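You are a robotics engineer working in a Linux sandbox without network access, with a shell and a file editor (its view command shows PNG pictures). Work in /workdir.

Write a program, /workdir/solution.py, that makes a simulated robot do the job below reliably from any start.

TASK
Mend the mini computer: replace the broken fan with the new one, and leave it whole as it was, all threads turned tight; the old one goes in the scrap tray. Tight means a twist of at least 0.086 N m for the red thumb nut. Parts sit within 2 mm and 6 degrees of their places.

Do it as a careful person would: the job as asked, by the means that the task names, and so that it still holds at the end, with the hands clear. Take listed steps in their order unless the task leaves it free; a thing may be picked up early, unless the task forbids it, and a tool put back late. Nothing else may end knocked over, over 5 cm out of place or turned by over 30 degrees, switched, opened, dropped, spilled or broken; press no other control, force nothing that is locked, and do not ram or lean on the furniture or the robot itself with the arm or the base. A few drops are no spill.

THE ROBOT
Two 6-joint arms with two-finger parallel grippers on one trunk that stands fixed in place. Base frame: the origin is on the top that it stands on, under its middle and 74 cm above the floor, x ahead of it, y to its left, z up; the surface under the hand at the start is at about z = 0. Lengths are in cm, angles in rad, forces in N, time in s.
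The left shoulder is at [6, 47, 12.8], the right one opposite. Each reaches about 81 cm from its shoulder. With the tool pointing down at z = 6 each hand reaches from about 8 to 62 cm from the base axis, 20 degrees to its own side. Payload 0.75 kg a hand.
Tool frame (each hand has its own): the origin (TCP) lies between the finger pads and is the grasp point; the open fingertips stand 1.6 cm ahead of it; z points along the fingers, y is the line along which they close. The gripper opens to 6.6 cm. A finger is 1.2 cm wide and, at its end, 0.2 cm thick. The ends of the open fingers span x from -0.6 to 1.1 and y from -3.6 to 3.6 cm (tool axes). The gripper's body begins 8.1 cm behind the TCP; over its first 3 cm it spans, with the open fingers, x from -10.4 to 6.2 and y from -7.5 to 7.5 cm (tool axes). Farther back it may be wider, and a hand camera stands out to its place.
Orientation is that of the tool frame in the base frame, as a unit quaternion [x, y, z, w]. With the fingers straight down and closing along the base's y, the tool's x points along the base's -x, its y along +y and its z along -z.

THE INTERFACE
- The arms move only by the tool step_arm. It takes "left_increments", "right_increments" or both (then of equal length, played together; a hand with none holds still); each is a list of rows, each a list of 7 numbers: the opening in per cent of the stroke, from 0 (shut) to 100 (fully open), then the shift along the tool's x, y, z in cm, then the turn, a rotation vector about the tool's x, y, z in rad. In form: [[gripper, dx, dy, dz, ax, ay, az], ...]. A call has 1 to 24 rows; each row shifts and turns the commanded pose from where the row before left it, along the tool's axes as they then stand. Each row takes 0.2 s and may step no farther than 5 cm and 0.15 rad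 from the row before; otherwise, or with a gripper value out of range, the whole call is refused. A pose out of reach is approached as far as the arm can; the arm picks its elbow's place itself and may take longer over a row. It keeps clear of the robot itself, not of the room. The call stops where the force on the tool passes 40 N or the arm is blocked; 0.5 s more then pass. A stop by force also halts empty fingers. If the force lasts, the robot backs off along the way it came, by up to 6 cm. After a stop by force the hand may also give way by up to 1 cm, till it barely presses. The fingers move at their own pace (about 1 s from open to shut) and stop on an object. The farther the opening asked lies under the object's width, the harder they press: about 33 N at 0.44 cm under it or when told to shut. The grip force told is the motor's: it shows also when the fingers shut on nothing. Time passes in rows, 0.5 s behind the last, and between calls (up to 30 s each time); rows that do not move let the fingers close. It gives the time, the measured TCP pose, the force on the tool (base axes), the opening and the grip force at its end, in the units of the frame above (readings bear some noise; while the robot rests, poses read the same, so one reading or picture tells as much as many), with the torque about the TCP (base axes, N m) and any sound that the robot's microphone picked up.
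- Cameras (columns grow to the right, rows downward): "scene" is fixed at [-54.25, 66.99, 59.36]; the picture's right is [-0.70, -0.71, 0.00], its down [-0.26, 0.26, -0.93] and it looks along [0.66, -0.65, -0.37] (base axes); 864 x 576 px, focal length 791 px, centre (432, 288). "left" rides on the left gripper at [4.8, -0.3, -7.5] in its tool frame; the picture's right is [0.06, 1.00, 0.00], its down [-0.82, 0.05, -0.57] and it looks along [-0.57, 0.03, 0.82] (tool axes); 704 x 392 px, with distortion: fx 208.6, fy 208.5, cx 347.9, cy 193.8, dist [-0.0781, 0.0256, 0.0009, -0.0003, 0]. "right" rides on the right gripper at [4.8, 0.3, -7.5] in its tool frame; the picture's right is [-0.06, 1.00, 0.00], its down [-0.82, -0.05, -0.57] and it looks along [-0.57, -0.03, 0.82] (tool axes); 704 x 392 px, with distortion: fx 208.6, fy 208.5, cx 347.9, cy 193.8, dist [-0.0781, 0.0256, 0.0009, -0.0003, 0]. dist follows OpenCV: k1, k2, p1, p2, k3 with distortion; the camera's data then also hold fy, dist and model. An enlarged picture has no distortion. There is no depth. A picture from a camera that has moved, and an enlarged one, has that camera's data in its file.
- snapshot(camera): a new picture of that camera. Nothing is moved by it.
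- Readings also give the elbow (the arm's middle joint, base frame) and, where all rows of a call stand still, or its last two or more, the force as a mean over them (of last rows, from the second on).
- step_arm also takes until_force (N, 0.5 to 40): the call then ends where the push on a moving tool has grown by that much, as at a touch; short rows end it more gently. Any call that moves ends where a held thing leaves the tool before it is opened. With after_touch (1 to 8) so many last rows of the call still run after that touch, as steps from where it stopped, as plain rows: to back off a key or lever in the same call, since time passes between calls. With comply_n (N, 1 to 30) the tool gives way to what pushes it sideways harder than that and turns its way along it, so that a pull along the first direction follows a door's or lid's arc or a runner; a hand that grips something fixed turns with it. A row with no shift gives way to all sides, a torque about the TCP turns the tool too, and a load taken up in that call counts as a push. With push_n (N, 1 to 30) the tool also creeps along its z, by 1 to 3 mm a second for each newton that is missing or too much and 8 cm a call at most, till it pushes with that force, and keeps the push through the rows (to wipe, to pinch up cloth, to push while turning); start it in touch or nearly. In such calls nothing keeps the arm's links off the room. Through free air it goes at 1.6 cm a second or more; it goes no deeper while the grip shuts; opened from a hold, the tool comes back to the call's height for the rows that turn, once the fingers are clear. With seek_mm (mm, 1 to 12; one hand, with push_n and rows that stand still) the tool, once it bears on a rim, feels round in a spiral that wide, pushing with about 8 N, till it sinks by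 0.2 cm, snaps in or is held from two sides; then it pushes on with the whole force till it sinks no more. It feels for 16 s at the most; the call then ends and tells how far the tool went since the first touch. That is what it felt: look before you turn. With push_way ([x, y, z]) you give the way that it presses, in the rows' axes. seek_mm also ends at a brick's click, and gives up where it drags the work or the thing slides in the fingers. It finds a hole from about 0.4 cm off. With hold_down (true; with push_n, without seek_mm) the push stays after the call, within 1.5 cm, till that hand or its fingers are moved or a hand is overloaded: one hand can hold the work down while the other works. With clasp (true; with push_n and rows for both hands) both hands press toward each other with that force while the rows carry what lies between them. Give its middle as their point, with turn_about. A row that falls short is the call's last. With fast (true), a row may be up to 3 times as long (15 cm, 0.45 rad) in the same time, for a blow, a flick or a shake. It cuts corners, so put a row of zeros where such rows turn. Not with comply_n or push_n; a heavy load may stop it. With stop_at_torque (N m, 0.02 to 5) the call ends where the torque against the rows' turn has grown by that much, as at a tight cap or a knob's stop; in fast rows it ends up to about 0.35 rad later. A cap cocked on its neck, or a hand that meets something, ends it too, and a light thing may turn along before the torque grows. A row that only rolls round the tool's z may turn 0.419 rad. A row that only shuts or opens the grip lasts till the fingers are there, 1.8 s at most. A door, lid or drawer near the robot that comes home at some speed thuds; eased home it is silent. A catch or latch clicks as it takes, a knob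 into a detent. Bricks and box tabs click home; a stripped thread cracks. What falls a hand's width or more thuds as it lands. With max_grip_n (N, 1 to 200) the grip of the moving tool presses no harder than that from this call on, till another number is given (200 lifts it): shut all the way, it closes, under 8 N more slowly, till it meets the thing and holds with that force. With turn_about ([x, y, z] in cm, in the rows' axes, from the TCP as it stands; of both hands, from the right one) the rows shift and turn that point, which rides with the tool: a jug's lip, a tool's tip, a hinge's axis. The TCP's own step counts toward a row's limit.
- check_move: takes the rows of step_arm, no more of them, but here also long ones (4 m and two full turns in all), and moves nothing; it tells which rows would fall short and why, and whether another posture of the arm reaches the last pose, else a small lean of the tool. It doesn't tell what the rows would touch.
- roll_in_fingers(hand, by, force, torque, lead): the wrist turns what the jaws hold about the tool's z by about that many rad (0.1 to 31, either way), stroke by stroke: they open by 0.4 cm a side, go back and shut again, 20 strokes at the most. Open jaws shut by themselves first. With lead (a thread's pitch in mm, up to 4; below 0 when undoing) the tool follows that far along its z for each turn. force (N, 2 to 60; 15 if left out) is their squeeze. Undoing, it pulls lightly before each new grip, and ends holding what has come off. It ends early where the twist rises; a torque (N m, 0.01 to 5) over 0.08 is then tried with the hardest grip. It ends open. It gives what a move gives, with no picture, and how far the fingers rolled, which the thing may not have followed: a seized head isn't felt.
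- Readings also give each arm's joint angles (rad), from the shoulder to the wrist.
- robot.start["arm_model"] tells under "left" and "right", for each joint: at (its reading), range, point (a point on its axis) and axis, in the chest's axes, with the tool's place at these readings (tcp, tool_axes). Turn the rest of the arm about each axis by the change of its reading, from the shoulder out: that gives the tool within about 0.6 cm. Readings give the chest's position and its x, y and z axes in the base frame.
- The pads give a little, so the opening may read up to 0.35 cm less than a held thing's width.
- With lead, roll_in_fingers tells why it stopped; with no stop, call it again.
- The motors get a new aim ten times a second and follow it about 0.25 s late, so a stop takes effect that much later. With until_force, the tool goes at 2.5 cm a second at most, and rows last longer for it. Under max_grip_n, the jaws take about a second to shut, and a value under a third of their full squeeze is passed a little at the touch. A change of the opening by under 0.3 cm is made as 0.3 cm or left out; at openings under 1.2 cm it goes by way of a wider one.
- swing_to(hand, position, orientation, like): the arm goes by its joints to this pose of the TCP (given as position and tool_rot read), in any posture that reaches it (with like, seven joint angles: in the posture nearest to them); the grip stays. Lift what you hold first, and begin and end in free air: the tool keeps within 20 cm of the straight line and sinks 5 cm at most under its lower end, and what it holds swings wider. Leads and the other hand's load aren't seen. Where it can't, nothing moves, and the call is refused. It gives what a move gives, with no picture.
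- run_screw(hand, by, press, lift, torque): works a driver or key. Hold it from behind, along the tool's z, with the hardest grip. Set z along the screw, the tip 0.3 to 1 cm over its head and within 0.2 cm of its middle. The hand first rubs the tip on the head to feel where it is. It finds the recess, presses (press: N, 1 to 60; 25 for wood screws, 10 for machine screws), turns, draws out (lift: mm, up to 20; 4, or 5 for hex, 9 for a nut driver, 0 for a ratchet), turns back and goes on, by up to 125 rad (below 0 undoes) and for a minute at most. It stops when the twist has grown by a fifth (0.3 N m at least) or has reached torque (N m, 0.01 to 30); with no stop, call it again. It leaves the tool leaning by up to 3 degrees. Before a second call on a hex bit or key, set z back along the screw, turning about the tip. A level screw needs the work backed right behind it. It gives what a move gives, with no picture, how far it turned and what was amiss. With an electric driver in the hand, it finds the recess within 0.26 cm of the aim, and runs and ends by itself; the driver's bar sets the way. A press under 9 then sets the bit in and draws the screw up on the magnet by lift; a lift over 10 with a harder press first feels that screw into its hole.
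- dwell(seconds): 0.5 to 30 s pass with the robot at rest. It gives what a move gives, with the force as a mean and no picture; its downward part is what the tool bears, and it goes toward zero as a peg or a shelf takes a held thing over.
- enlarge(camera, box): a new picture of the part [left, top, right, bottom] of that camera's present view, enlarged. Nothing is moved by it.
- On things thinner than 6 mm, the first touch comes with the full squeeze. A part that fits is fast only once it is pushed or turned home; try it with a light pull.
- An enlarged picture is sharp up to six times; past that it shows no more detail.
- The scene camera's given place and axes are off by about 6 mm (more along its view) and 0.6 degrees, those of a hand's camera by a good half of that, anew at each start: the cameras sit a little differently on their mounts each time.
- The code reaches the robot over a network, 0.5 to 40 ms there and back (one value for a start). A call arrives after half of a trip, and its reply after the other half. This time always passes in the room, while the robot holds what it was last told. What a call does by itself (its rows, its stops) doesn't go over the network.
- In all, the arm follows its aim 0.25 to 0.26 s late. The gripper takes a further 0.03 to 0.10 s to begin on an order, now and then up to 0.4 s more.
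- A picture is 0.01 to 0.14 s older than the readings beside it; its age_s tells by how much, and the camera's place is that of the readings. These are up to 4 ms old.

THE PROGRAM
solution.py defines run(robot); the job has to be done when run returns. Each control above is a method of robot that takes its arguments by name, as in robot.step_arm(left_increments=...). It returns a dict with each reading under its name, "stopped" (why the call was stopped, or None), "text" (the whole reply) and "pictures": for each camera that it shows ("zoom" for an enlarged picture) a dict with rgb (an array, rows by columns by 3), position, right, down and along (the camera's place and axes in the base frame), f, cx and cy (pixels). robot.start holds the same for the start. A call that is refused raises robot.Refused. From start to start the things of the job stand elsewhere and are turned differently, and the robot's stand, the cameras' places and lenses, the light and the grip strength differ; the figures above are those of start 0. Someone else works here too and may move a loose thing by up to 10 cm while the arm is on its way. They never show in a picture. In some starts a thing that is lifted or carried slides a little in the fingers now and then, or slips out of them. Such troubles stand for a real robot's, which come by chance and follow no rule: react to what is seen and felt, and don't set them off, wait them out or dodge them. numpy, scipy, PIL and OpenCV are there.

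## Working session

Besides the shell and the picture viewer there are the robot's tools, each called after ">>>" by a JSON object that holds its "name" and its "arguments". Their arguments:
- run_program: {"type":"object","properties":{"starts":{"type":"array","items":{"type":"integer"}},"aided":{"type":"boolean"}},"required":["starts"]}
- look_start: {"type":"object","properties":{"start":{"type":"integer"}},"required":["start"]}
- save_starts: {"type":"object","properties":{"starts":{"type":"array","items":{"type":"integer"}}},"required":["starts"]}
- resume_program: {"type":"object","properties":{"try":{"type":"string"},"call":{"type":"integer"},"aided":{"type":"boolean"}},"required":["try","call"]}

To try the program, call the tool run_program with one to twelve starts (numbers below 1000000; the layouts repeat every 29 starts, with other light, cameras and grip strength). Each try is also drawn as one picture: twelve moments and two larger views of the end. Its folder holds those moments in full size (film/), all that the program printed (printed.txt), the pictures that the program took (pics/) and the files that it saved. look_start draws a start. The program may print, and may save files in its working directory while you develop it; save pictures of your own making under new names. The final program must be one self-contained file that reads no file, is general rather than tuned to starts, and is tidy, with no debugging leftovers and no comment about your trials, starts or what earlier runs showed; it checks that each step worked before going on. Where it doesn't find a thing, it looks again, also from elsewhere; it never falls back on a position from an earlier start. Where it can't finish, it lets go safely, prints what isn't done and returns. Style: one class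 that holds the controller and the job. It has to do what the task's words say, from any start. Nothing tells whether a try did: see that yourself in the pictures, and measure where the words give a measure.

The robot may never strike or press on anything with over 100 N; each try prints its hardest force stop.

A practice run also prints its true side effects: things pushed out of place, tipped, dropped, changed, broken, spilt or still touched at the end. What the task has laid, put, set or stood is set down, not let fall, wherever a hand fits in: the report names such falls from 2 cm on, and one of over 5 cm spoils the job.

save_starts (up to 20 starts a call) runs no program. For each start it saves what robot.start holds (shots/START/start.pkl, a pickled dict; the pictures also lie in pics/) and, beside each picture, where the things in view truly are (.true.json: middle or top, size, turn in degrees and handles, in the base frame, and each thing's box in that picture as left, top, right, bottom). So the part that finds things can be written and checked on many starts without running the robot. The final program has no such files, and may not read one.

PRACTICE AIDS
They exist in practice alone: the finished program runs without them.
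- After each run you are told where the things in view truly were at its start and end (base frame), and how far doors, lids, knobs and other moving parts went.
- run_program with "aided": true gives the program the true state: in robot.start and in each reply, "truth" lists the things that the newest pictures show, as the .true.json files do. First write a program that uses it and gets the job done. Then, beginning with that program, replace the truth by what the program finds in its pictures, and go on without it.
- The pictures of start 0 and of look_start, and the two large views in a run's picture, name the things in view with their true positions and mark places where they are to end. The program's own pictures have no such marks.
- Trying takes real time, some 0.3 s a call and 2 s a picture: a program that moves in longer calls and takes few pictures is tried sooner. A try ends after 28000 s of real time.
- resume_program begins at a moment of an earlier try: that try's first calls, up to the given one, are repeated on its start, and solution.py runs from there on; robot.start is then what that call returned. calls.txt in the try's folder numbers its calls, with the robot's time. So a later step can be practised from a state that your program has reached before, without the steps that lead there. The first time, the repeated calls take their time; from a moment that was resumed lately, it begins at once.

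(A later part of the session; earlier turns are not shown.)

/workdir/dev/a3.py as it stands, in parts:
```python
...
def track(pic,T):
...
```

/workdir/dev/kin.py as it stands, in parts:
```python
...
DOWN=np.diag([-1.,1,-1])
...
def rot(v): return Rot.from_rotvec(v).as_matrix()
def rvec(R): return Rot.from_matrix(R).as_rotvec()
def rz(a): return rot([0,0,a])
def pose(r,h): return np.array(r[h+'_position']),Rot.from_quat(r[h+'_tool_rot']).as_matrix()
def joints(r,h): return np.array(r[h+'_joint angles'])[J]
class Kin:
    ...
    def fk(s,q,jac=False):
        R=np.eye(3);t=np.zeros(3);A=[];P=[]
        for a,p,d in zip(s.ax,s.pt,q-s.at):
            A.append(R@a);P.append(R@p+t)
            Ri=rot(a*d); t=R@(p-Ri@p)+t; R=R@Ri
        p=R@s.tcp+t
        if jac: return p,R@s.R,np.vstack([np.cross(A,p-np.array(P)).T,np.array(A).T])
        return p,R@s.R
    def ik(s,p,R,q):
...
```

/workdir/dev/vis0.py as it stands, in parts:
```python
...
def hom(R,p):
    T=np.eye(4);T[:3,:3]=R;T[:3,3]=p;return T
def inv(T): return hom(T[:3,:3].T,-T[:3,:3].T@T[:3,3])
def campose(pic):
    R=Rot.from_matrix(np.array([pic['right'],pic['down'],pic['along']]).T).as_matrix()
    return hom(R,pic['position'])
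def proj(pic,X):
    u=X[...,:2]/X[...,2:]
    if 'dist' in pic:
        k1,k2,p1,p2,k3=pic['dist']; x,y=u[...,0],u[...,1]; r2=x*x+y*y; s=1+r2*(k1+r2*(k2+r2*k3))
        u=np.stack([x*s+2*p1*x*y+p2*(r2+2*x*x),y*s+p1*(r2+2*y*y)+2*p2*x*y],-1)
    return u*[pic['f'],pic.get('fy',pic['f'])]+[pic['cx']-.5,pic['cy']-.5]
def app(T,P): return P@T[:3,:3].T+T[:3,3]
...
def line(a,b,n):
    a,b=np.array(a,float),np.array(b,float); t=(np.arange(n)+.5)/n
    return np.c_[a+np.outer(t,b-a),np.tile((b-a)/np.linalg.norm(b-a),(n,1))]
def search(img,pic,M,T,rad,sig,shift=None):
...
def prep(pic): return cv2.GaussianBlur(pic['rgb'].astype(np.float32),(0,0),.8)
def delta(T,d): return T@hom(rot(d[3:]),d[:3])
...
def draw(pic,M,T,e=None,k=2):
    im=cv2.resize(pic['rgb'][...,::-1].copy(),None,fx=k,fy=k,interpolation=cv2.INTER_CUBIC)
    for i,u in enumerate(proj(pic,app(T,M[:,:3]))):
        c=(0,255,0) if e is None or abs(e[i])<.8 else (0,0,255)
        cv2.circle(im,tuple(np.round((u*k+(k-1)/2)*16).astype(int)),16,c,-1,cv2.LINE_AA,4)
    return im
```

```bash
cd /workdir
cat > dev/e3.py <<'E'
def run(robot):
    r=robot.start; K=Kin(r,'left'); log=[]; S=r['pictures']['scene']
    cp,cR=pose(r,'left'); cR=DOWN; cq=joints(r,'left')
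    def path(ps,g=100,tag='',**k):
        nonlocal cp,cR,cq,r
        rows=[]
        for p,R in ps:
            rows.append([g,*(cR.T@(p-cp)),*rvec(cR.T@R)]); cp,cR=p,R
            cq=K.ik(cp,cR,cq)
        r=robot.step_arm(left_increments=[[float(x) for x in w] for w in rows],**k)
    def go(p,R,g=100,step=2.5,tag=''):
        p=np.array(p,float); rv=rvec(cR.T@R)
        n=int(max(1,np.ceil(np.linalg.norm(p-cp)/step),np.ceil(np.linalg.norm(rv)/0.14)))
        path([(cp+(p-cp)*i/n,cR@rot(rv*i/n)) for i in range(1,n+1)]+[(p,R)]*5,g,tag)
    def pic(tag,box=[220,20,484,200],cam='left'):
        z=robot.enlarge(camera=cam,box=box)['pictures']['zoom']
        log.append(dict(tag=tag,pic=z,cp=cp,cR=cR,cq=cq,r={k:v for k,v in r.items() if k not in('pictures','text','truth')}))
    def side(tag):
        X=cp-S['position']; u=np.array([X@S['right'],X@S['down']])/(X@S['along'])*S['f']+[S['cx'],S['cy']]
        pic(tag,[int(u[0]-72),int(u[1]-60),int(u[0]+72),int(u[1]+36)],'scene')
    a=np.arctan2(*(np.array([24,0.])-S['position'][:2])[::-1])
    R=rz(a-np.pi/2)@DOWN
    go([24,0,24],R)
    for g in (100,90,75,50,25,0):
        go([24,0,24],R,g); pic('own',[262,110,432,204]); print(g,r['left_gripper_width'])
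        if g in(100,0): side('side')
    R=rz(a)@DOWN
    for g in (100,75,25,0):
        go([24,0,24],R,g); side('front')
    pickle.dump(dict(log=log,start={k:v for k,v in robot.start.items() if k!='pictures'}),open('log.pkl','wb'))
E
cat dev/kin.py dev/e3.py > solution.py
```

```text
(no output)
```

>>> {"name": "run_program", "arguments": {"starts": [13]}}

```text
start 13: the program ran to its end; ended at 23 s after 23 calls; force stops 0; side effects: none; picture: runs/007_start13/film.png
truly, at the start (base frame, cm): mini computer middle [22.1, 8.7, 4.4], turned -104.0 degrees; new fan middle [18.7, -8.7, 0.8], turned -28.0 degrees; dust filter middle [22.1, 8.7, 7.0], turned -104.0 degrees; finger guard middle [22.1, 8.7, 7.5], turned -104.0 degrees; red thumb nut middle [20.6, 11.2, 8.3], turned -104.0 degrees; red thumb nut middle [23.5, 6.3, 8.3], turned -104.0 degrees; broken fan middle [22.1, 8.7, 5.9], turned -104.0 degrees; scrap tray top [34.9, -15.4, 0.4], turned 165.0 degrees; scrap tray middle [34.9, -15.4, 1.4], turned 165.0 degrees; leaflet middle [55.8, 5.5, 13.3], turned -89.0 degrees
truly, at the end (base frame, cm): mini computer middle [22.1, 8.7, 4.4], turned -104.0 degrees; new fan middle [18.7, -8.7, 0.8], turned -28.0 degrees; dust filter middle [22.1, 8.7, 7.0], turned -104.0 degrees; finger guard middle [22.1, 8.7, 7.5], turned -104.0 degrees; red thumb nut middle [20.6, 11.2, 8.3], turned -104.0 degrees; red thumb nut middle [23.5, 6.3, 8.3], turned -104.0 degrees; broken fan middle [22.1, 8.7, 5.9], turned -104.0 degrees; scrap tray top [34.9, -15.4, 0.4], turned 165.0 degrees; scrap tray middle [34.9, -15.4, 1.4], turned 165.0 degrees; leaflet middle [55.8, 5.5, 13.3], turned -89.0 degrees
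100 6.6
90 5.9
75 4.9
50 3.3
25 1.6
0 0.0
```

```bash
cd /workdir; cat > dev/a5.py <<'E'
import sys,glob; sys.path.insert(0,'dev')
from a3 import *
D=pickle.load(open(sorted(glob.glob('runs/*/log.pkl'))[-1],'rb')); L=D['log']
g=lambda a:(255*(a[...,::-1]/255.)**.6).astype(np.uint8)
a=[g(l['pic']['rgb']) for l in L if l['tag']=='own']; b=[cv2.resize(g(l['pic']['rgb']),None,fx=.7,fy=.7) for l in L if l['tag']!='own']
cv2.imwrite('m1.png',np.vstack([np.hstack(a[i*2:i*2+2]) for i in range(3)]))
cv2.imwrite('m2.png',np.vstack([np.hstack(b[i*3:i*3+3]) for i in range(2)]))
for l in L: print(l['tag'],l['pic']['f'],l['pic']['cx'],l['pic']['cy'],l['r']['left_gripper_width'],np.linalg.norm(l['pic']['position']-l['cp']))
E
python3 dev/a5.py
```

```text
own 842.6 355.5 348.1 6.6 8.39309835519637
side 4747.6 546.0 774.0 6.6 81.33349187143018
own 842.6 355.5 348.1 5.9 8.41954868149119
own 842.6 355.5 348.1 4.9 8.157873497425662
own 842.6 355.5 348.1 3.3 8.47687442398435
own 842.6 355.5 348.1 1.6 8.383161694730694
own 842.6 355.5 348.1 0.0 8.424310060770555
side 4747.6 546.0 774.0 0.0 81.33349187143018
front 4747.6 546.0 774.0 6.6 81.33349187143018
front 4747.6 546.0 774.0 5.01 81.33349187143018
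front 4747.6 546.0 774.0 1.7 81.33349187143018
front 4747.6 546.0 774.0 0.0 81.33349187143018
```

View /workdir/m1.png

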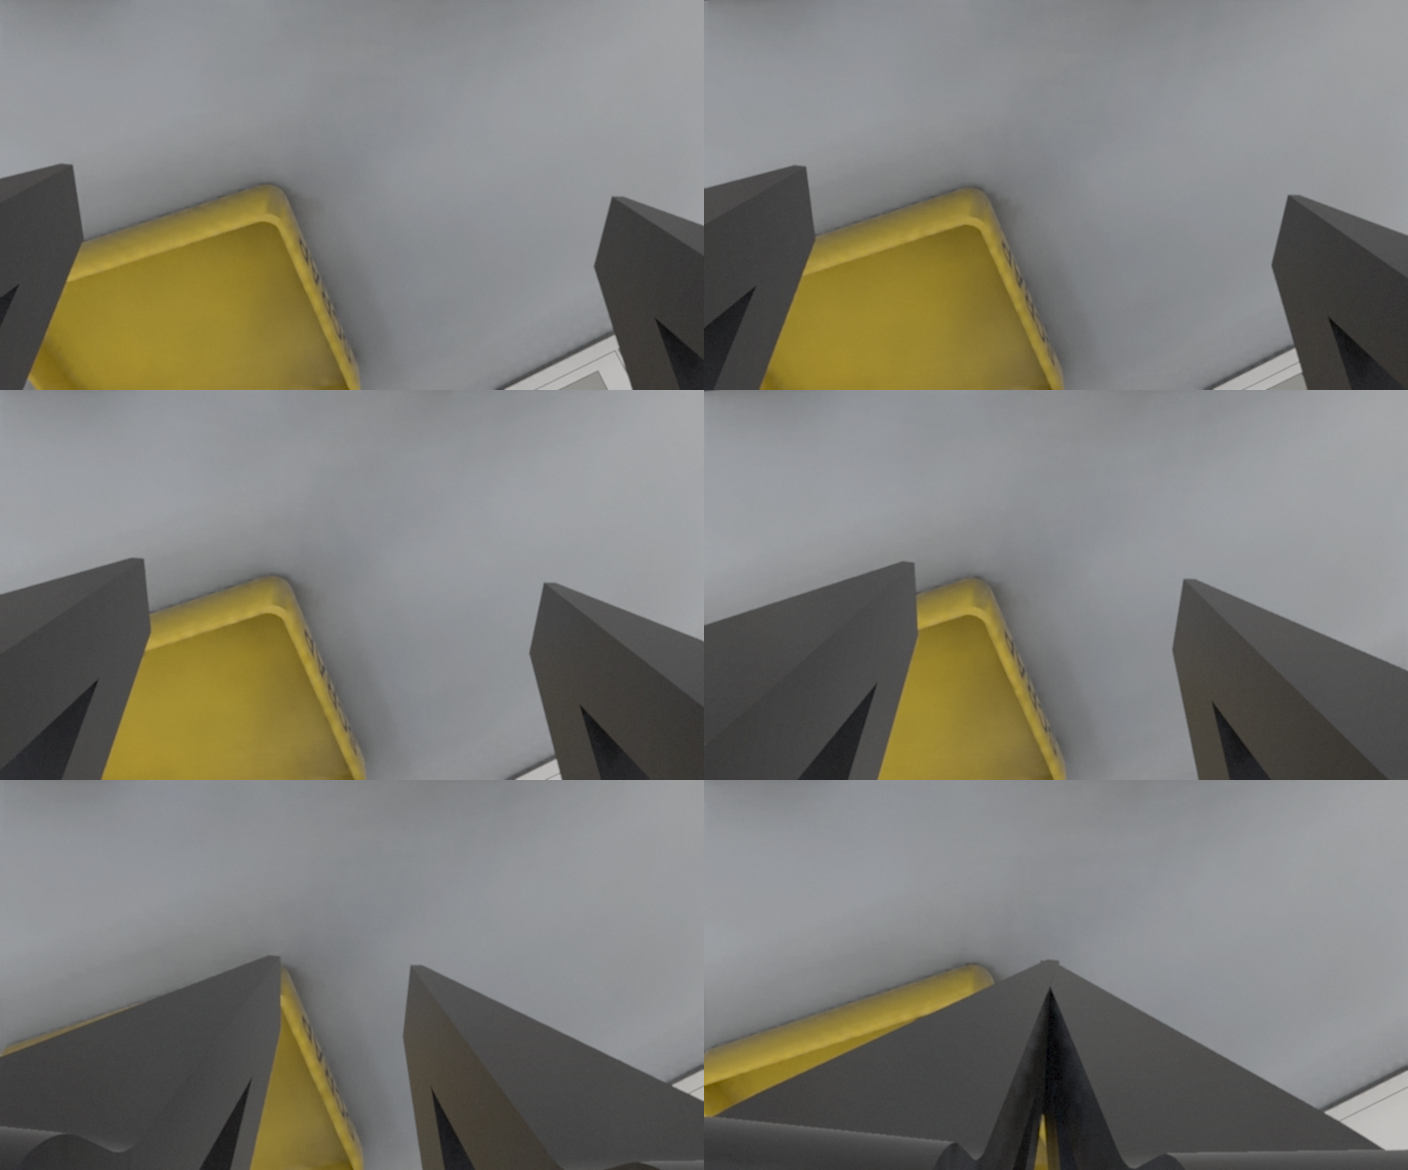

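View /workdir/m2.png

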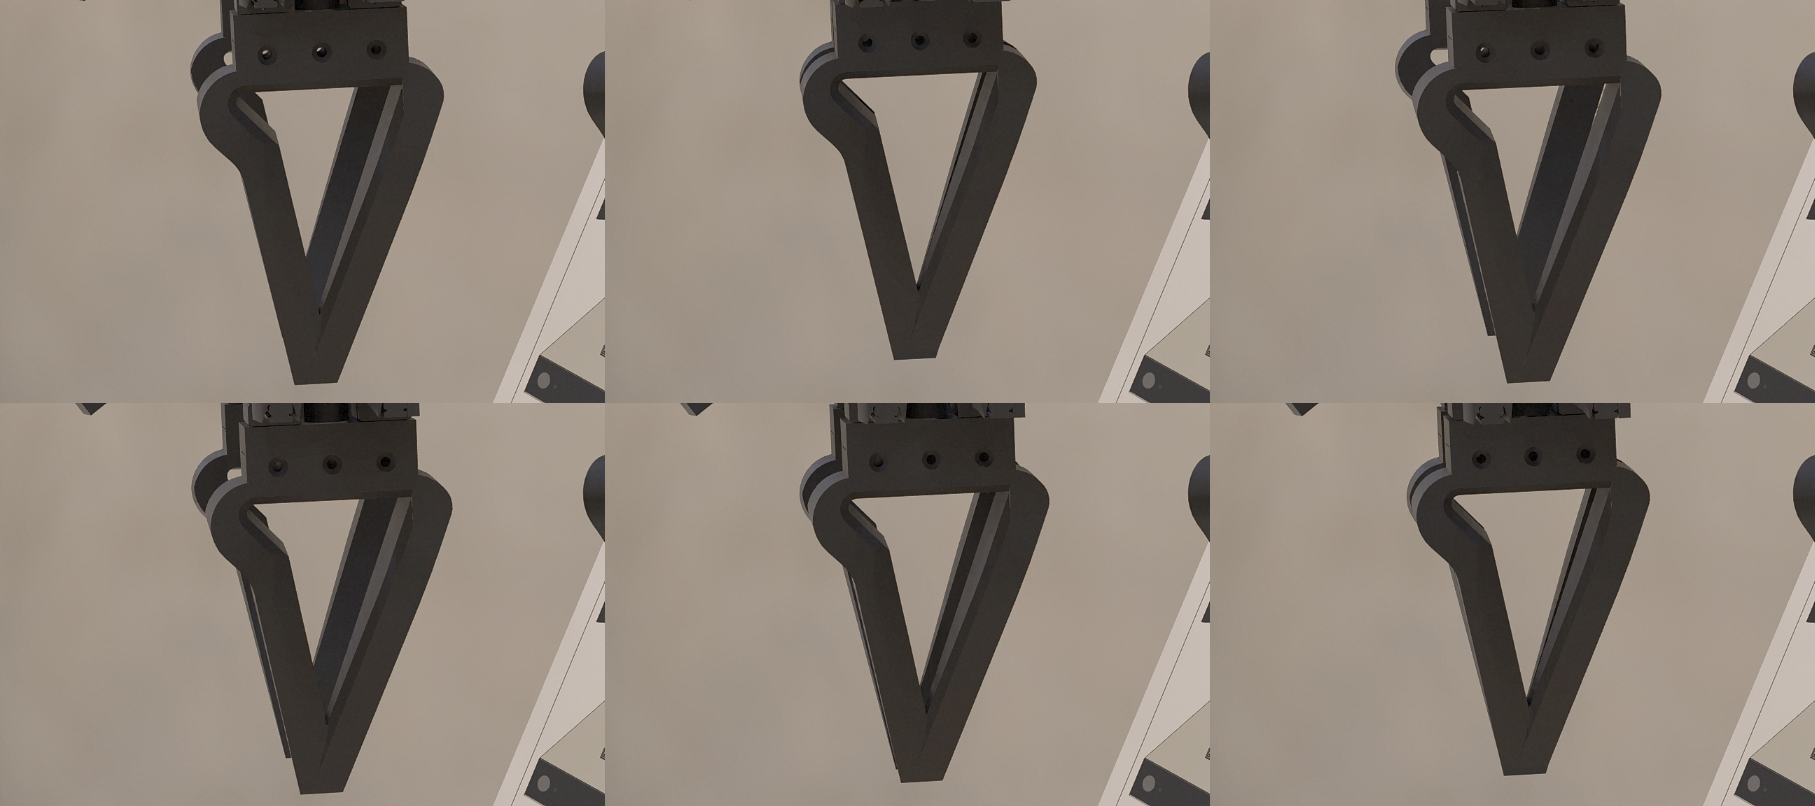

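```bash
cd /workdir; cat > dev/a6.py <<'E'
import sys,glob; sys.path.insert(0,'dev')
from a3 import *
D=pickle.load(open(sorted(glob.glob('runs/*/log.pkl'))[-1],'rb')); L=D['log']
for l in L:
    tool=hom(*pose(l['r'],'left')[::-1]); m=inv(tool)@campose(l['pic'])
    print(l['tag'],l['r']['stopped'],l['cq'],joints(l['r'],'left'),tool[:3,3],m[:3,3],np.degrees(rvec(m[:3,:3])))
for s in range(8):
    st=pickle.load(open(f'shots/{s}/start.pkl','rb'))
    for h in ('left','right'):
        m=inv(hom(*pose(st,h)[::-1]))@campose(st['pictures'][h]); p=st['pictures'][h]
        print(s,h,m[:3,3],np.degrees(rvec(m[:3,:3])),p['f'],p['cx'],p['cy'],p['dist'],p['rgb'].shape)
E
python3 dev/a6.py; cat runs/007_start13/calls.txt
```

```text
own None [1.205 0.608 0.624 0.    1.91  0.52 ] [ 1.203  0.613  0.639 -0.002  1.916  0.52 ] [24.08  0.29 23.4 ] [ 4.727 -0.429 -7.465] [-28.101 -26.467  83.579]
side None [1.205 0.608 0.624 0.    1.91  0.52 ] [ 1.203  0.613  0.639 -0.002  1.916  0.52 ] [24.08  0.29 23.4 ] [  0.316 -81.247  -8.173] [   3.051 -115.149 -137.852]
own None [1.205 0.608 0.624 0.    1.91  0.52 ] [ 1.203  0.616  0.63  -0.002  1.923  0.518] [24.07  0.32 23.4 ] [ 4.742 -0.411 -7.472] [-28.02  -26.475  83.598]
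own None [1.205 0.608 0.624 0.    1.91  0.52 ] [1.203 0.616 0.639 0.002 1.911 0.518] [24.08  0.12 23.17] [ 4.738 -0.41  -7.469] [-28.096 -26.334  83.72 ]
own None [1.205 0.608 0.624 0.    1.91  0.52 ] [1.203 0.62  0.625 0.002 1.927 0.518] [24.01  0.26 23.47] [ 4.725 -0.377 -7.474] [-27.957 -26.442  83.657]
own None [1.205 0.608 0.624 0.    1.91  0.52 ] [ 1.203  0.62   0.627 -0.002  1.922  0.518] [24.09  0.18 23.43] [ 4.735 -0.383 -7.466] [-28.051 -26.363  83.664]
own None [1.205 0.608 0.624 0.    1.91  0.52 ] [ 1.203  0.62   0.625 -0.002  1.923  0.518] [24.08  0.22 23.44] [ 4.769 -0.403 -7.462] [-28.022 -26.438  83.521]
side None [1.205 0.608 0.624 0.    1.91  0.52 ] [ 1.203  0.62   0.625 -0.002  1.923  0.518] [24.08  0.22 23.44] [  0.006 -81.178  -8.288] [   2.845 -115.162 -138.132]
front None [1.205 0.608 0.625 0.001 1.908 2.091] [1.203 0.625 0.613 0.002 1.936 0.546] [24.03  0.22 23.48] [  2.414 -81.11   -8.26 ] [   4.846 -114.374 -137.255]
front None [1.205 0.608 0.625 0.001 1.908 2.091] [1.203 0.625 0.625 0.003 1.92  0.546] [24.05  0.05 23.15] [  2.528 -81.014  -8.281] [   4.75  -114.6   -137.002]
front None [1.205 0.608 0.625 0.001 1.908 2.091] [1.203 0.625 0.625 0.002 1.92  0.546] [24.08  0.07 23.14] [  2.525 -81.043  -8.348] [   4.621 -114.51  -136.991]
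front None [1.205 0.608 0.625 0.001 1.908 2.091] [ 1.203  0.625  0.625 -0.002  1.92   0.546] [24.11  0.06 23.13] [  2.702 -81.027  -8.565] [   4.646 -114.252 -137.041]
0 left [ 4.718 -0.303 -7.48 ] [-28.079 -26.475  83.595] 208.6 347.9 193.8 [-0.078  0.026  0.001 -0.     0.   ] (392, 704, 3)
0 right [ 4.852  0.32  -7.399] [-26.927 -28.557  90.313] 208.6 347.9 193.8 [-0.078  0.026  0.001 -0.     0.   ] (392, 704, 3)
1 left [ 4.914 -0.335 -7.423] [-28.177 -26.367  83.627] 208.6 347.9 193.8 [-0.078  0.026  0.001 -0.     0.   ] (392, 704, 3)
1 right [ 4.74   0.261 -7.407] [-26.998 -28.457  90.147] 208.6 347.9 193.8 [-0.078  0.026  0.001 -0.     0.   ] (392, 704, 3)
2 left [ 4.894 -0.195 -7.437] [-28.07  -26.563  83.649] 208.6 347.9 193.8 [-0.078  0.026  0.001 -0.     0.   ] (392, 704, 3)
2 right [ 4.762  0.224 -7.428] [-26.884 -28.435  90.21 ] 208.6 347.9 193.8 [-0.078  0.026  0.001 -0.     0.   ] (392, 704, 3)
3 left [ 4.699 -0.348 -7.48 ] [-28.108 -26.462  83.696] 208.6 347.9 193.8 [-0.078  0.026  0.001 -0.     0.   ] (392, 704, 3)
3 right [ 4.84   0.339 -7.401] [-26.859 -28.51   90.31 ] 208.6 347.9 193.8 [-0.078  0.026  0.001 -0.     0.   ] (392, 704, 3)
4 left [ 4.814 -0.189 -7.456] [-28.102 -26.35   83.519] 208.6 347.9 193.8 [-0.078  0.026  0.001 -0.     0.   ] (392, 704, 3)
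4 right [ 4.832  0.22  -7.399] [-26.957 -28.431  90.143] 208.6 347.9 193.8 [-0.078  0.026  0.001 -0.     0.   ] (392, 704, 3)
5 left [ 4.802 -0.359 -7.452] [-28.018 -26.409  83.67 ] 208.6 347.9 193.8 [-0.078  0.026  0.001 -0.     0.   ] (392, 704, 3)
5 right [ 4.747  0.344 -7.399] [-26.732 -28.565  90.251] 208.6 347.9 193.8 [-0.078  0.026  0.001 -0.     0.   ] (392, 704, 3)
6 left [ 4.863 -0.389 -7.48 ] [-28.128 -26.466  83.585] 208.6 347.9 193.8 [-0.078  0.026  0.001 -0.     0.   ] (392, 704, 3)
6 right [ 4.737  0.339 -7.4  ] [-26.932 -28.543  90.308] 208.6 347.9 193.8 [-0.078  0.026  0.001 -0.     0.   ] (392, 704, 3)
7 left [ 4.822 -0.35  -7.421] [-28.014 -26.411  83.582] 208.6 347.9 193.8 [-0.078  0.026  0.001 -0.     0.   ] (392, 704, 3)
7 right [ 4.787  0.314 -7.429] [-26.857 -28.443  90.172] 208.6 347.9 193.8 [-0.078  0.026  0.001 -0.     0.   ] (392, 704, 3)
1 3.5 s step_arm
2 5.4 s step_arm
3 5.4 s enlarge
4 5.4 s enlarge
5 7.3 s step_arm
6 7.3 s enlarge
7 9.3 s step_arm
8 9.3 s enlarge
9 11.2 s step_arm
10 11.2 s enlarge
11 13.3 s step_arm
12 13.3 s enlarge
13 15.3 s step_arm
14 15.3 s enlarge
15 15.3 s enlarge
16 16.5 s step_arm
17 16.6 s enlarge
18 18.5 s step_arm
19 18.5 s enlarge
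20 20.6 s step_arm
21 20.6 s enlarge
22 22.5 s step_arm
23 22.6 s enlarge
```

```bash
cd /workdir; cat > dev/e4.py <<'E'
def run(robot):
    def show(tag,r):
        print('==',tag,r['stopped'],'\n'.join(l for l in r['text'].split('\n') if not l.startswith(('right_','chest','left_elbow'))), [k for k in r if not k.startswith(('left_','right_','chest'))])
    r=robot.step_arm(left_increments=[[100,0,0,0,0,0,-.13]]*12+[[100,0,0,0,0,0,0]]*5); show('roll',r)
    r=robot.step_arm(left_increments=[[0,0,0,0,0,0,0]]); show('shut',r)
    r=robot.step_arm(left_increments=[[100,0,0,0,0,0,0]]); show('open',r)
    r=robot.swing_to(hand='left',position=[24,0,24],orientation=[0,1,0,0]); show('swing',r)
    r=robot.step_arm(left_increments=[[100,0,0,0,0,0,0]]*3); show('rest',r)
    r=robot.swing_to(hand='left',position=[24,0,24],orientation=[0,1,0,0]); show('swing',r)
    print(robot.check_move(left_increments=[[100,20,0,0,0,0,0],[100,10,0,10,0,0,0]]))
    print(robot.check_move(left_increments=[[100,0,0,1,0,0,0]]))
E
cat dev/kin.py dev/e4.py > solution.py
```

```text
(no output)
```

>>> {"name": "resume_program", "arguments": {"try": "runs/007_start13", "call": 15}}

```text
start 13: the program crashed; ended at 20 s after 4 calls; force stops 0; side effects: none; picture: runs/008_start13/film.png
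truly, at the start (base frame, cm): mini computer middle [22.1, 8.7, 4.4], turned -104.0 degrees; new fan middle [18.7, -8.7, 0.8], turned -28.0 degrees; dust filter middle [22.1, 8.7, 7.0], turned -104.0 degrees; finger guard middle [22.1, 8.7, 7.5], turned -104.0 degrees; red thumb nut middle [20.6, 11.2, 8.3], turned -104.0 degrees; red thumb nut middle [23.5, 6.3, 8.3], turned -104.0 degrees; broken fan middle [22.1, 8.7, 5.9], turned -104.0 degrees; scrap tray top [34.9, -15.4, 0.4], turned 165.0 degrees; scrap tray middle [34.9, -15.4, 1.4], turned 165.0 degrees; leaflet middle [55.8, 5.5, 13.3], turned -89.0 degrees
truly, at the end (base frame, cm): mini computer middle [22.1, 8.7, 4.4], turned -104.0 degrees; new fan middle [18.7, -8.7, 0.8], turned -28.0 degrees; dust filter middle [22.1, 8.7, 7.0], turned -104.0 degrees; finger guard middle [22.1, 8.7, 7.5], turned -104.0 degrees; red thumb nut middle [20.6, 11.2, 8.3], turned -104.0 degrees; red thumb nut middle [23.5, 6.3, 8.3], turned -104.0 degrees; broken fan middle [22.1, 8.7, 5.9], turned -104.0 degrees; scrap tray top [34.9, -15.4, 0.4], turned 165.0 degrees; scrap tray middle [34.9, -15.4, 1.4], turned 165.0 degrees; leaflet middle [55.8, 5.5, 13.3], turned -89.0 degrees
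== roll None t: 16.5
left_position: [24.03, 0.24, 23.46]
left_tool_rot: [0.322, 0.946, 0.012, -0.01]
left_ft_force: [-3.0, 9.7, -4.5]
left_wrist_torque: [-0.06, -0.03, -0.06]
left_gripper_width: 6.6
left_finger_force: 0.1
left_joint angles: [1.203, 0.625, 0.0, 0.613, 0.002, 1.936, 0.546]
left hand out of reach, approached as far as the arm can: row 1 (row 1: the arm would meet the other arm; short by 0.1 cm and 0.105 rad)
left joints allow a turn about the tool's z of: [3.491, -2.443] ['stopped', 'text', 't', 'left hand out of reach, approached as far as the arm can', "left joints allow a turn about the tool's z of", 'pictures']
== shut None t: 18.0
left_position: [24.13, 0.04, 23.12]
left_tool_rot: [0.321, 0.947, 0.011, -0.007]
left_ft_force: [2.3, -4.0, 2.1]
left_mean force: [0.92, -2.27, 1.15]
left_wrist_torque: [0.01, 0.05, -0.03]
left_gripper_width: 0.0
left_finger_force: 26.5
left_joint angles: [1.203, 0.625, 0.0, 0.625, -0.002, 1.918, 0.546]
left joints allow a turn about the tool's z of: [3.491, -2.443] ['stopped', 'text', 't', "left joints allow a turn about the tool's z of", 'pictures']
== open None t: 19.6
left_position: [24.08, 0.07, 23.08]
left_tool_rot: [0.322, 0.947, 0.011, -0.009]
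left_ft_force: [1.3, -3.9, 1.4]
left_mean force: [0.94, -2.33, 0.93]
left_wrist_torque: [0.08, -0.03, 0.01]
left_gripper_width: 6.55
left_finger_force: 0.0
left_joint angles: [1.203, 0.625, 0.0, 0.627, 0.0, 1.92, 0.546]
left joints allow a turn about the tool's z of: [3.491, -2.443] ['stopped', 'text', 't', "left joints allow a turn about the tool's z of", 'pictures']
Traceback (most recent call last):
  File "solution.py", line 39, in run
    r=robot.swing_to(hand='left',position=[24,0,24],orientation=[0,1,0,0]); show('swing',r)
Refused: it found no way there; nothing moved
```

```bash
cd /workdir; cat $(ls -d runs/* | tail -1)/printed.txt
```

```text
== roll None t: 16.5
left_position: [24.03, 0.24, 23.46]
left_tool_rot: [0.322, 0.946, 0.012, -0.01]
left_ft_force: [-3.0, 9.7, -4.5]
left_wrist_torque: [-0.06, -0.03, -0.06]
left_gripper_width: 6.6
left_finger_force: 0.1
left_joint angles: [1.203, 0.625, 0.0, 0.613, 0.002, 1.936, 0.546]
left hand out of reach, approached as far as the arm can: row 1 (row 1: the arm would meet the other arm; short by 0.1 cm and 0.105 rad)
left joints allow a turn about the tool's z of: [3.491, -2.443] ['stopped', 'text', 't', 'left hand out of reach, approached as far as the arm can', "left joints allow a turn about the tool's z of", 'pictures']
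== shut None t: 18.0
left_position: [24.13, 0.04, 23.12]
left_tool_rot: [0.321, 0.947, 0.011, -0.007]
left_ft_force: [2.3, -4.0, 2.1]
left_mean force: [0.92, -2.27, 1.15]
left_wrist_torque: [0.01, 0.05, -0.03]
left_gripper_width: 0.0
left_finger_force: 26.5
left_joint angles: [1.203, 0.625, 0.0, 0.625, -0.002, 1.918, 0.546]
left joints allow a turn about the tool's z of: [3.491, -2.443] ['stopped', 'text', 't', "left joints allow a turn about the tool's z of", 'pictures']
== open None t: 19.6
left_position: [24.08, 0.07, 23.08]
left_tool_rot: [0.322, 0.947, 0.011, -0.009]
left_ft_force: [1.3, -3.9, 1.4]
left_mean force: [0.94, -2.33, 0.93]
left_wrist_torque: [0.08, -0.03, 0.01]
left_gripper_width: 6.55
left_finger_force: 0.0
left_joint angles: [1.203, 0.625, 0.0, 0.627, 0.0, 1.92, 0.546]
left joints allow a turn about the tool's z of: [3.491, -2.443] ['stopped', 'text', 't', "left joints allow a turn about the tool's z of", 'pictures']
Traceback (most recent call last):
  File "solution.py", line 39, in run
    r=robot.swing_to(hand='left',position=[24,0,24],orientation=[0,1,0,0]); show('swing',r)
Refused: it found no way there; nothing moved
```

```bash
cd /workdir
cat > dev/a7.py <<'E'
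import sys,glob; sys.path.insert(0,'dev')
from a3 import *
np.set_printoptions(precision=3,suppress=True,linewidth=200)
NOM=hom(rot(np.radians([-28.07,-26.42,83.6])),[4.8,-.29,-7.46])
# mount of start 1 from rolling
D=pickle.load(open('runs/005_start1/log.pkl','rb')); K=Kin(D['start'],'left')
L1=[l for l in D['log'] if l['tag']=='pic']; W=hom(rz(np.radians(-45)),[22.3,14.4,0])
E=campose(L1[2]['pic'])@np.load('dev/T2.npy'); out=[]
for l in L1[:14]:
    pic=l['pic']; C=campose(pic); T,e,ok,M=track(pic,inv(C)@E); E=C@T
    out.append((K.ik(*pose(l['r'],'left'),joints(l['r'],'left')),W@inv(T)))
def res(x):
    r=[]
    for q,C in out[2:]:
        p,R=K.fk(q+x[:6]); Tm=hom(np.eye(3),x[12:15])@hom(R,p)@hom(np.eye(3),x[6:9])@NOM@hom(rot(x[9:12]),[0,0,0])
        r+=[Tm[:3,3]-C[:3,3],rvec(Tm[:3,:3]@C[:3,:3].T)*15]
    return np.r_[np.concatenate(r),x[6:9]*.05,x[9:12]*3,x[12:]*.05,x[:6]*.2]
s=least_squares(res,np.zeros(15)); print(np.degrees(s.x[:6]),s.x[6:9],np.degrees(s.x[9:12]),s.x[12:15]); print(s.fun[:6*12].reshape(-1,6))
M1=hom(np.eye(3),s.x[6:9])@NOM@hom(rot(s.x[9:12]),[0,0,0])
L13=[l for l in pickle.load(open('runs/007_start13/log.pkl','rb'))['log'] if l['tag']=='own']
# finger: A near inner corner, B far inner corner, C near outer corner, direction of near outer edge, direction of far inner edge
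def fmodel(x,w):
    xa,xb,dy,th=x[:4]; Ms=[]
    for s in (1,-1):
        y=w/2+dy; A=np.array([xa,s*y,1.6]);B=np.array([xb,s*y,1.6]);C=np.array([xa,s*(y+th),1.6])
        Ms+=[line(A+(B-A)*.1,A+(B-A)*.9,20),line(C+.08*np.array([x[4],s*x[5],-1]),C+.9*np.array([x[4],s*x[5],-1]),20),line(B+.1*np.array([x[6],s*x[7],-1]),B+2*np.array([x[6],s*x[7],-1]),20),line(A+(C-A)*.3,A+(C-A)*.7,3)]
    return np.vstack(Ms)
x=np.array([.6,-.6,-.08,.15,.2,.4,-.3,.02])
pic=L13[0]['pic']
u=np.array([[612,197],[595,266],[73,165],[83,241]]); P=np.array([[.6,3.22,1.6],[-.6,3.22,1.6],[.6,-3.22,1.6],[-.6,-3.22,1.6]])
d=least_squares(lambda d:np.r_[(proj(pic,app(delta(inv(NOM),d),P))-u).ravel(),d[3:]*300],np.zeros(6));print(d.x,d.fun);T13=delta(inv(NOM),d.x)
views=[(l['pic'],l['r']['left_gripper_width'],0) for l in L13[:4]]+[(L1[i]['pic'],6.59,1) for i in (0,2,4,8)]
imgs=[prep(v[0]) for v in views]; z=np.r_[x,np.zeros(6),0,0,np.zeros(3)]
def Ts(z): return [delta(T13,z[8:14]),delta(inv(M1),[0,0,z[14],0,0,z[15]])]
def wid(z,i): return views[i][1]+(z[15+i] if 1<=i<=3 else 0)
for rad in (14,10,6,4,3,2):
    ms=[search(im,p,fmodel(z,wid(z,i)),Ts(z)[k],rad,rad) for i,(im,(p,w,k)) in enumerate(zip(imgs,views))]
    def res(z): return np.r_[np.concatenate([((m[0]-proj(p,app(Ts(z)[k],fmodel(z,wid(z,i))[:,:3])))*m[1]).sum(1)*m[2] for i,(m,(p,w,k)) in enumerate(zip(ms,views))]),z[16:]*100]
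    s=least_squares(res,z,loss='soft_l1',f_scale=.3); z=s.x; print(rad,z,np.median(abs(s.fun)))
print(inv(Ts(z)[0])[:3,3],np.degrees(rvec(Ts(z)[0][:3,:3]@NOM[:3,:3])));print(inv(Ts(z)[1])[:3,3],np.degrees(rvec(Ts(z)[1][:3,:3]@NOM[:3,:3])))
cv2.imwrite('m1.png',np.vstack([draw(views[i][0],fmodel(z,wid(z,i)),Ts(z)[views[i][2]]) for i in (0,5)]))
E
python3 dev/a7.py
```

```text
[-1.844 -0.637  0.656  5.427 -0.626  2.018] [-0.091  0.052 -0.026] [-0.037  0.257  0.166] [-0.058  0.193 -0.037]
[[ 0.049  0.021  0.001  0.016  0.037 -0.013]
 [-0.015  0.002  0.    -0.002 -0.01  -0.005]
 [-0.031  0.01   0.019 -0.011 -0.021  0.009]
 [-0.008 -0.007 -0.002  0.006  0.011  0.021]
 [-0.02  -0.012 -0.004 -0.02  -0.036 -0.004]
 [ 0.027  0.031  0.021 -0.004  0.033 -0.027]
 [-0.051 -0.014 -0.042  0.001 -0.063 -0.008]
 [ 0.031 -0.027  0.009  0.001  0.032  0.006]
 [ 0.025 -0.002  0.009  0.005  0.016  0.002]
 [-0.054  0.006 -0.054  0.001 -0.079  0.006]
 [ 0.005 -0.016  0.023 -0.017  0.049  0.021]
 [ 0.041  0.009  0.021  0.009  0.044 -0.009]]
[ 0.119 -0.149  0.345  0.     0.007 -0.   ] [ 1.115 -8.277 -4.031  8.742  0.022 -6.629  2.757  7.193  0.102  1.977 -0.097]
14 [ 0.83  -0.147  0.027  0.171  0.201  0.456 -0.383  0.105 -0.45   0.011  0.29   0.005  0.005  0.006 -0.013  0.003 -0.006 -0.017 -0.034] 0.12509241934718607
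10 [ 0.721 -0.32   0.124  0.16   0.181  0.509 -0.361  0.101 -0.455  0.018  0.569  0.006 -0.002  0.006  0.286  0.002 -0.027 -0.068 -0.134] 0.10070682669071612
6 [ 0.723 -0.316  0.121  0.161  0.18   0.513 -0.362  0.101 -0.456  0.018  0.561  0.006 -0.001  0.006  0.277  0.002 -0.026 -0.066 -0.131] 0.09590698728967831
4 [ 0.724 -0.316  0.121  0.161  0.181  0.51  -0.363  0.101 -0.455  0.018  0.56   0.006 -0.001  0.006  0.276  0.002 -0.026 -0.066 -0.131] 0.0936085468571483
3 [ 0.724 -0.315  0.121  0.161  0.181  0.511 -0.362  0.101 -0.455  0.018  0.558  0.006 -0.001  0.006  0.275  0.002 -0.026 -0.066 -0.13 ] 0.09592365369611505
2 [ 0.723 -0.317  0.122  0.161  0.182  0.507 -0.362  0.101 -0.455  0.019  0.563  0.007 -0.001  0.006  0.279  0.002 -0.026 -0.067 -0.132] 0.0962789874869493
[ 5.175 -0.247 -8.343] [ 0.318 -0.498  0.057]
[ 4.709 -0.247 -7.765] [ 0.036 -0.319 -0.078]
```

View /workdir/m1.png

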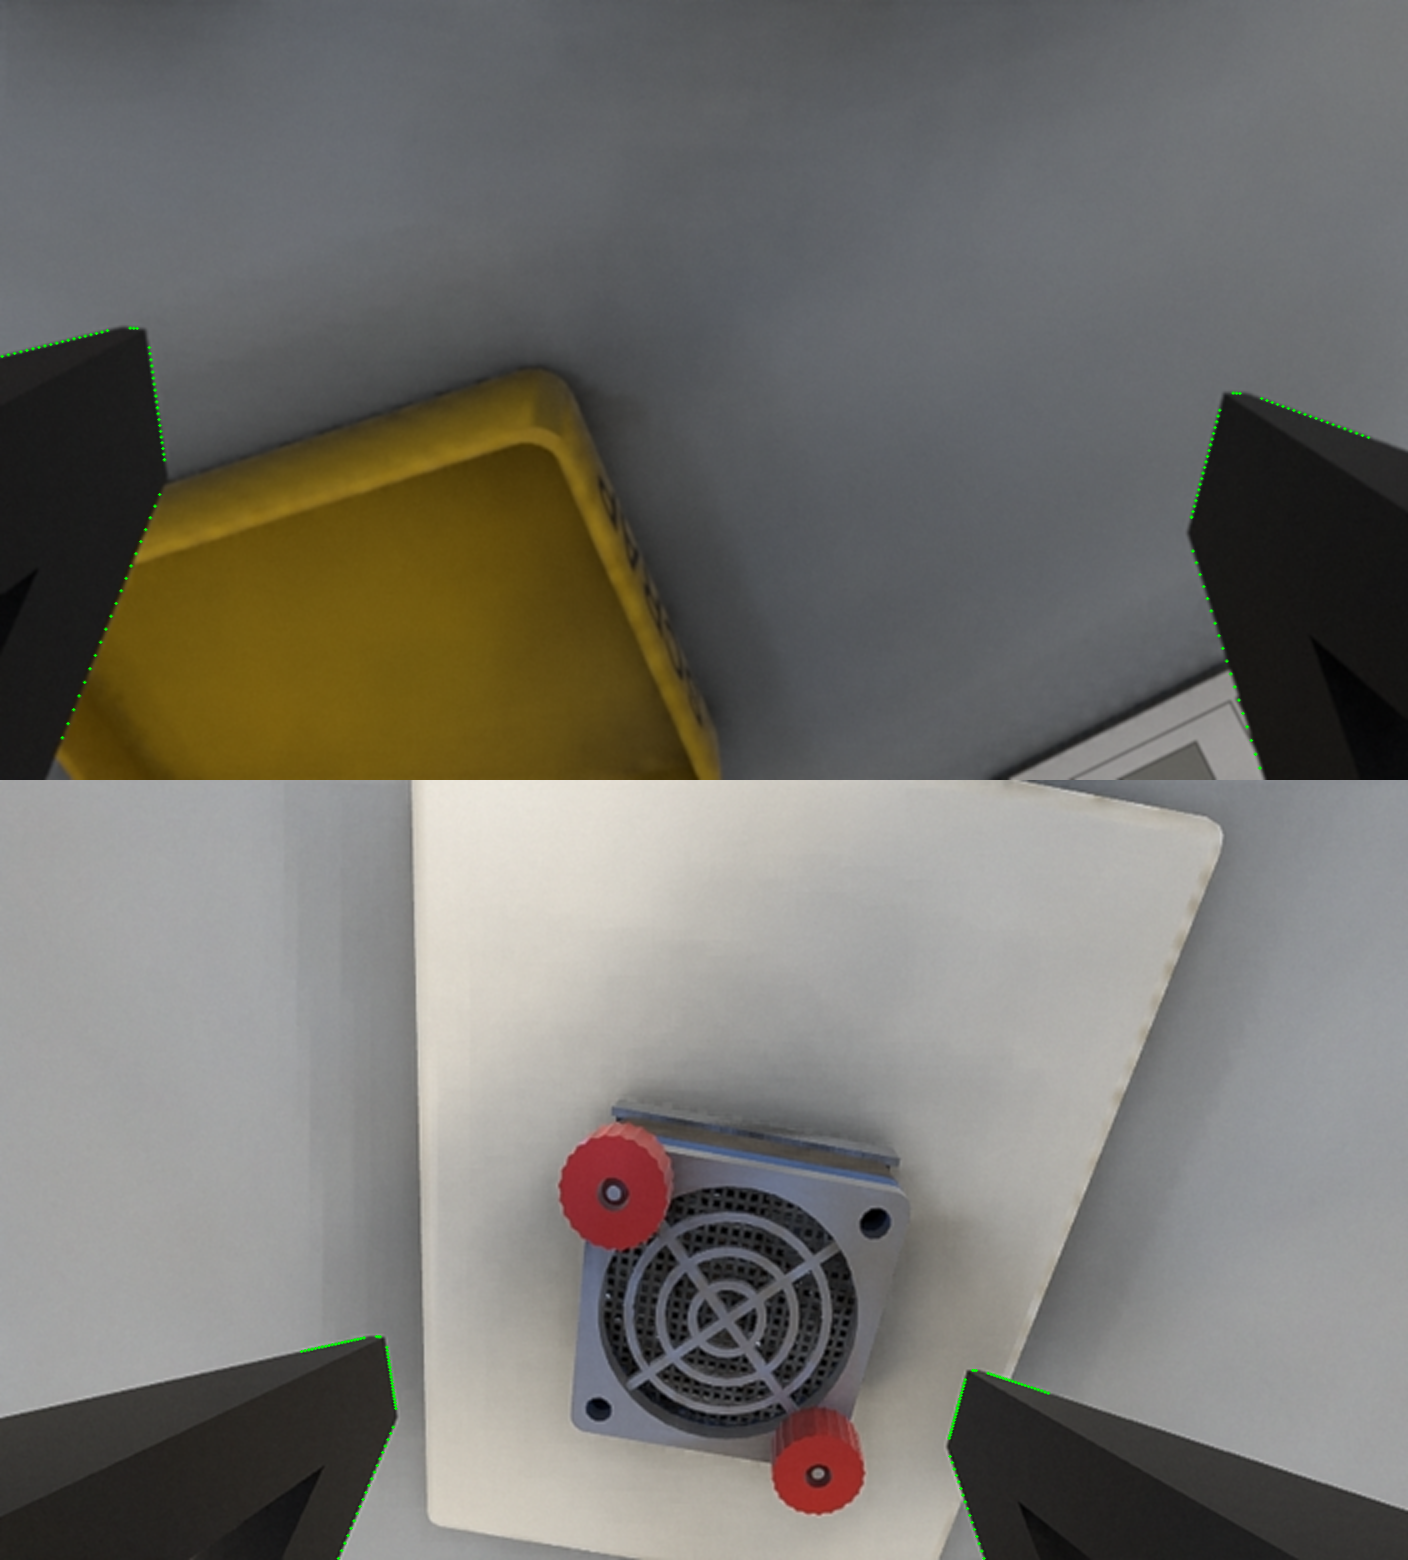

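```bash
cd /workdir; sed -i 's/z\[16:\]\*100\]/z[16:]*3000]/' dev/a7.py; cat >> dev/a7.py <<'E'
NR=hom(rot(np.radians([-26.9,-28.5,90.23])),[4.8,.29,-7.41])
for h,N in (('left',NOM),('right',NR)):
    R=[]
    for s in range(29):
        st=pickle.load(open(f'shots/{s}/start.pkl','rb')); pic=st['pictures'][h]; img=prep(pic)
        M=fmodel(z,st[h+'_gripper_width']); T=inv(N)
        for rad in (10,8,6,4,3,2,2):
            m=search(img,pic,M,T,rad,rad)
            q=least_squares(lambda d:np.r_[((m[0]-proj(pic,app(delta(T,d),M[:,:3])))*m[1]).sum(1)*m[2],(rvec(delta(T,d)[:3,:3]@N[:3,:3]))*300],np.zeros(6),loss='soft_l1',f_scale=.3); T=delta(T,q.x)
        R.append(np.r_[inv(T)[:3,3],np.degrees(rvec(T[:3,:3]@N[:3,:3])),np.median(abs(q.fun))])
    R=np.array(R); print(h,np.median(R,0),R.std(0)); print(R[[0,1,2,3,4,5,13]])
E
python3 dev/a7.py | tail -20
```

```text
3 [ 0.871 -0.132 -0.006  0.155  0.182  0.509 -0.349  0.097 -0.438  0.011  0.191  0.006  0.001  0.006 -0.068  0.003  0.    -0.    -0.   ] 0.16291447945193877
2 [ 0.871 -0.132 -0.006  0.155  0.182  0.509 -0.349  0.098 -0.438  0.012  0.191  0.006  0.001  0.006 -0.068  0.003  0.    -0.    -0.   ] 0.16428437404693236
[ 5.175 -0.236 -7.961] [ 0.438 -0.481  0.062]
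[ 4.708 -0.252 -7.418] [ 0.036 -0.357 -0.023]
left [ 4.818 -0.289 -7.394 -0.004 -0.033 -0.015  0.081] [0.307 0.211 0.381 0.013 0.073 0.129 0.032]
[[ 4.887 -0.141 -7.42  -0.007 -0.026 -0.113  0.079]
 [ 4.712 -0.177 -7.4    0.008 -0.019 -0.08   0.067]
 [ 5.283 -0.514 -6.993  0.    -0.011  0.197  0.083]
 [ 5.21  -0.289 -7.682 -0.036 -0.06   0.141  0.172]
 [ 4.732 -0.524 -7.115 -0.001 -0.038  0.081  0.096]
 [ 4.864 -0.602 -7.568 -0.021  0.007 -0.275  0.079]
 [ 5.104 -0.145 -7.937 -0.008 -0.057  0.067  0.098]]
right [ 4.827  0.288 -7.427 -0.008  0.021 -0.164  0.07 ] [0.248 0.184 0.371 0.023 0.363 0.742 0.054]
[[ 4.888  0.309 -8.005 -0.003  0.021 -0.282  0.045]
 [ 4.491  0.353 -7.26  -0.003 -0.004 -0.043  0.088]
 [ 4.955  0.362 -7.385 -0.006  0.027 -0.336  0.052]
 [ 4.913  0.349 -7.343 -0.013  0.025 -0.057  0.074]
 [ 4.447  0.739 -6.452 -0.09   2.004 -2.717  0.297]
 [ 4.841  0.293 -7.657 -0.01  -0.012 -0.35   0.068]
 [ 4.997  0.333 -7.165 -0.006  0.002  0.145  0.058]]
```

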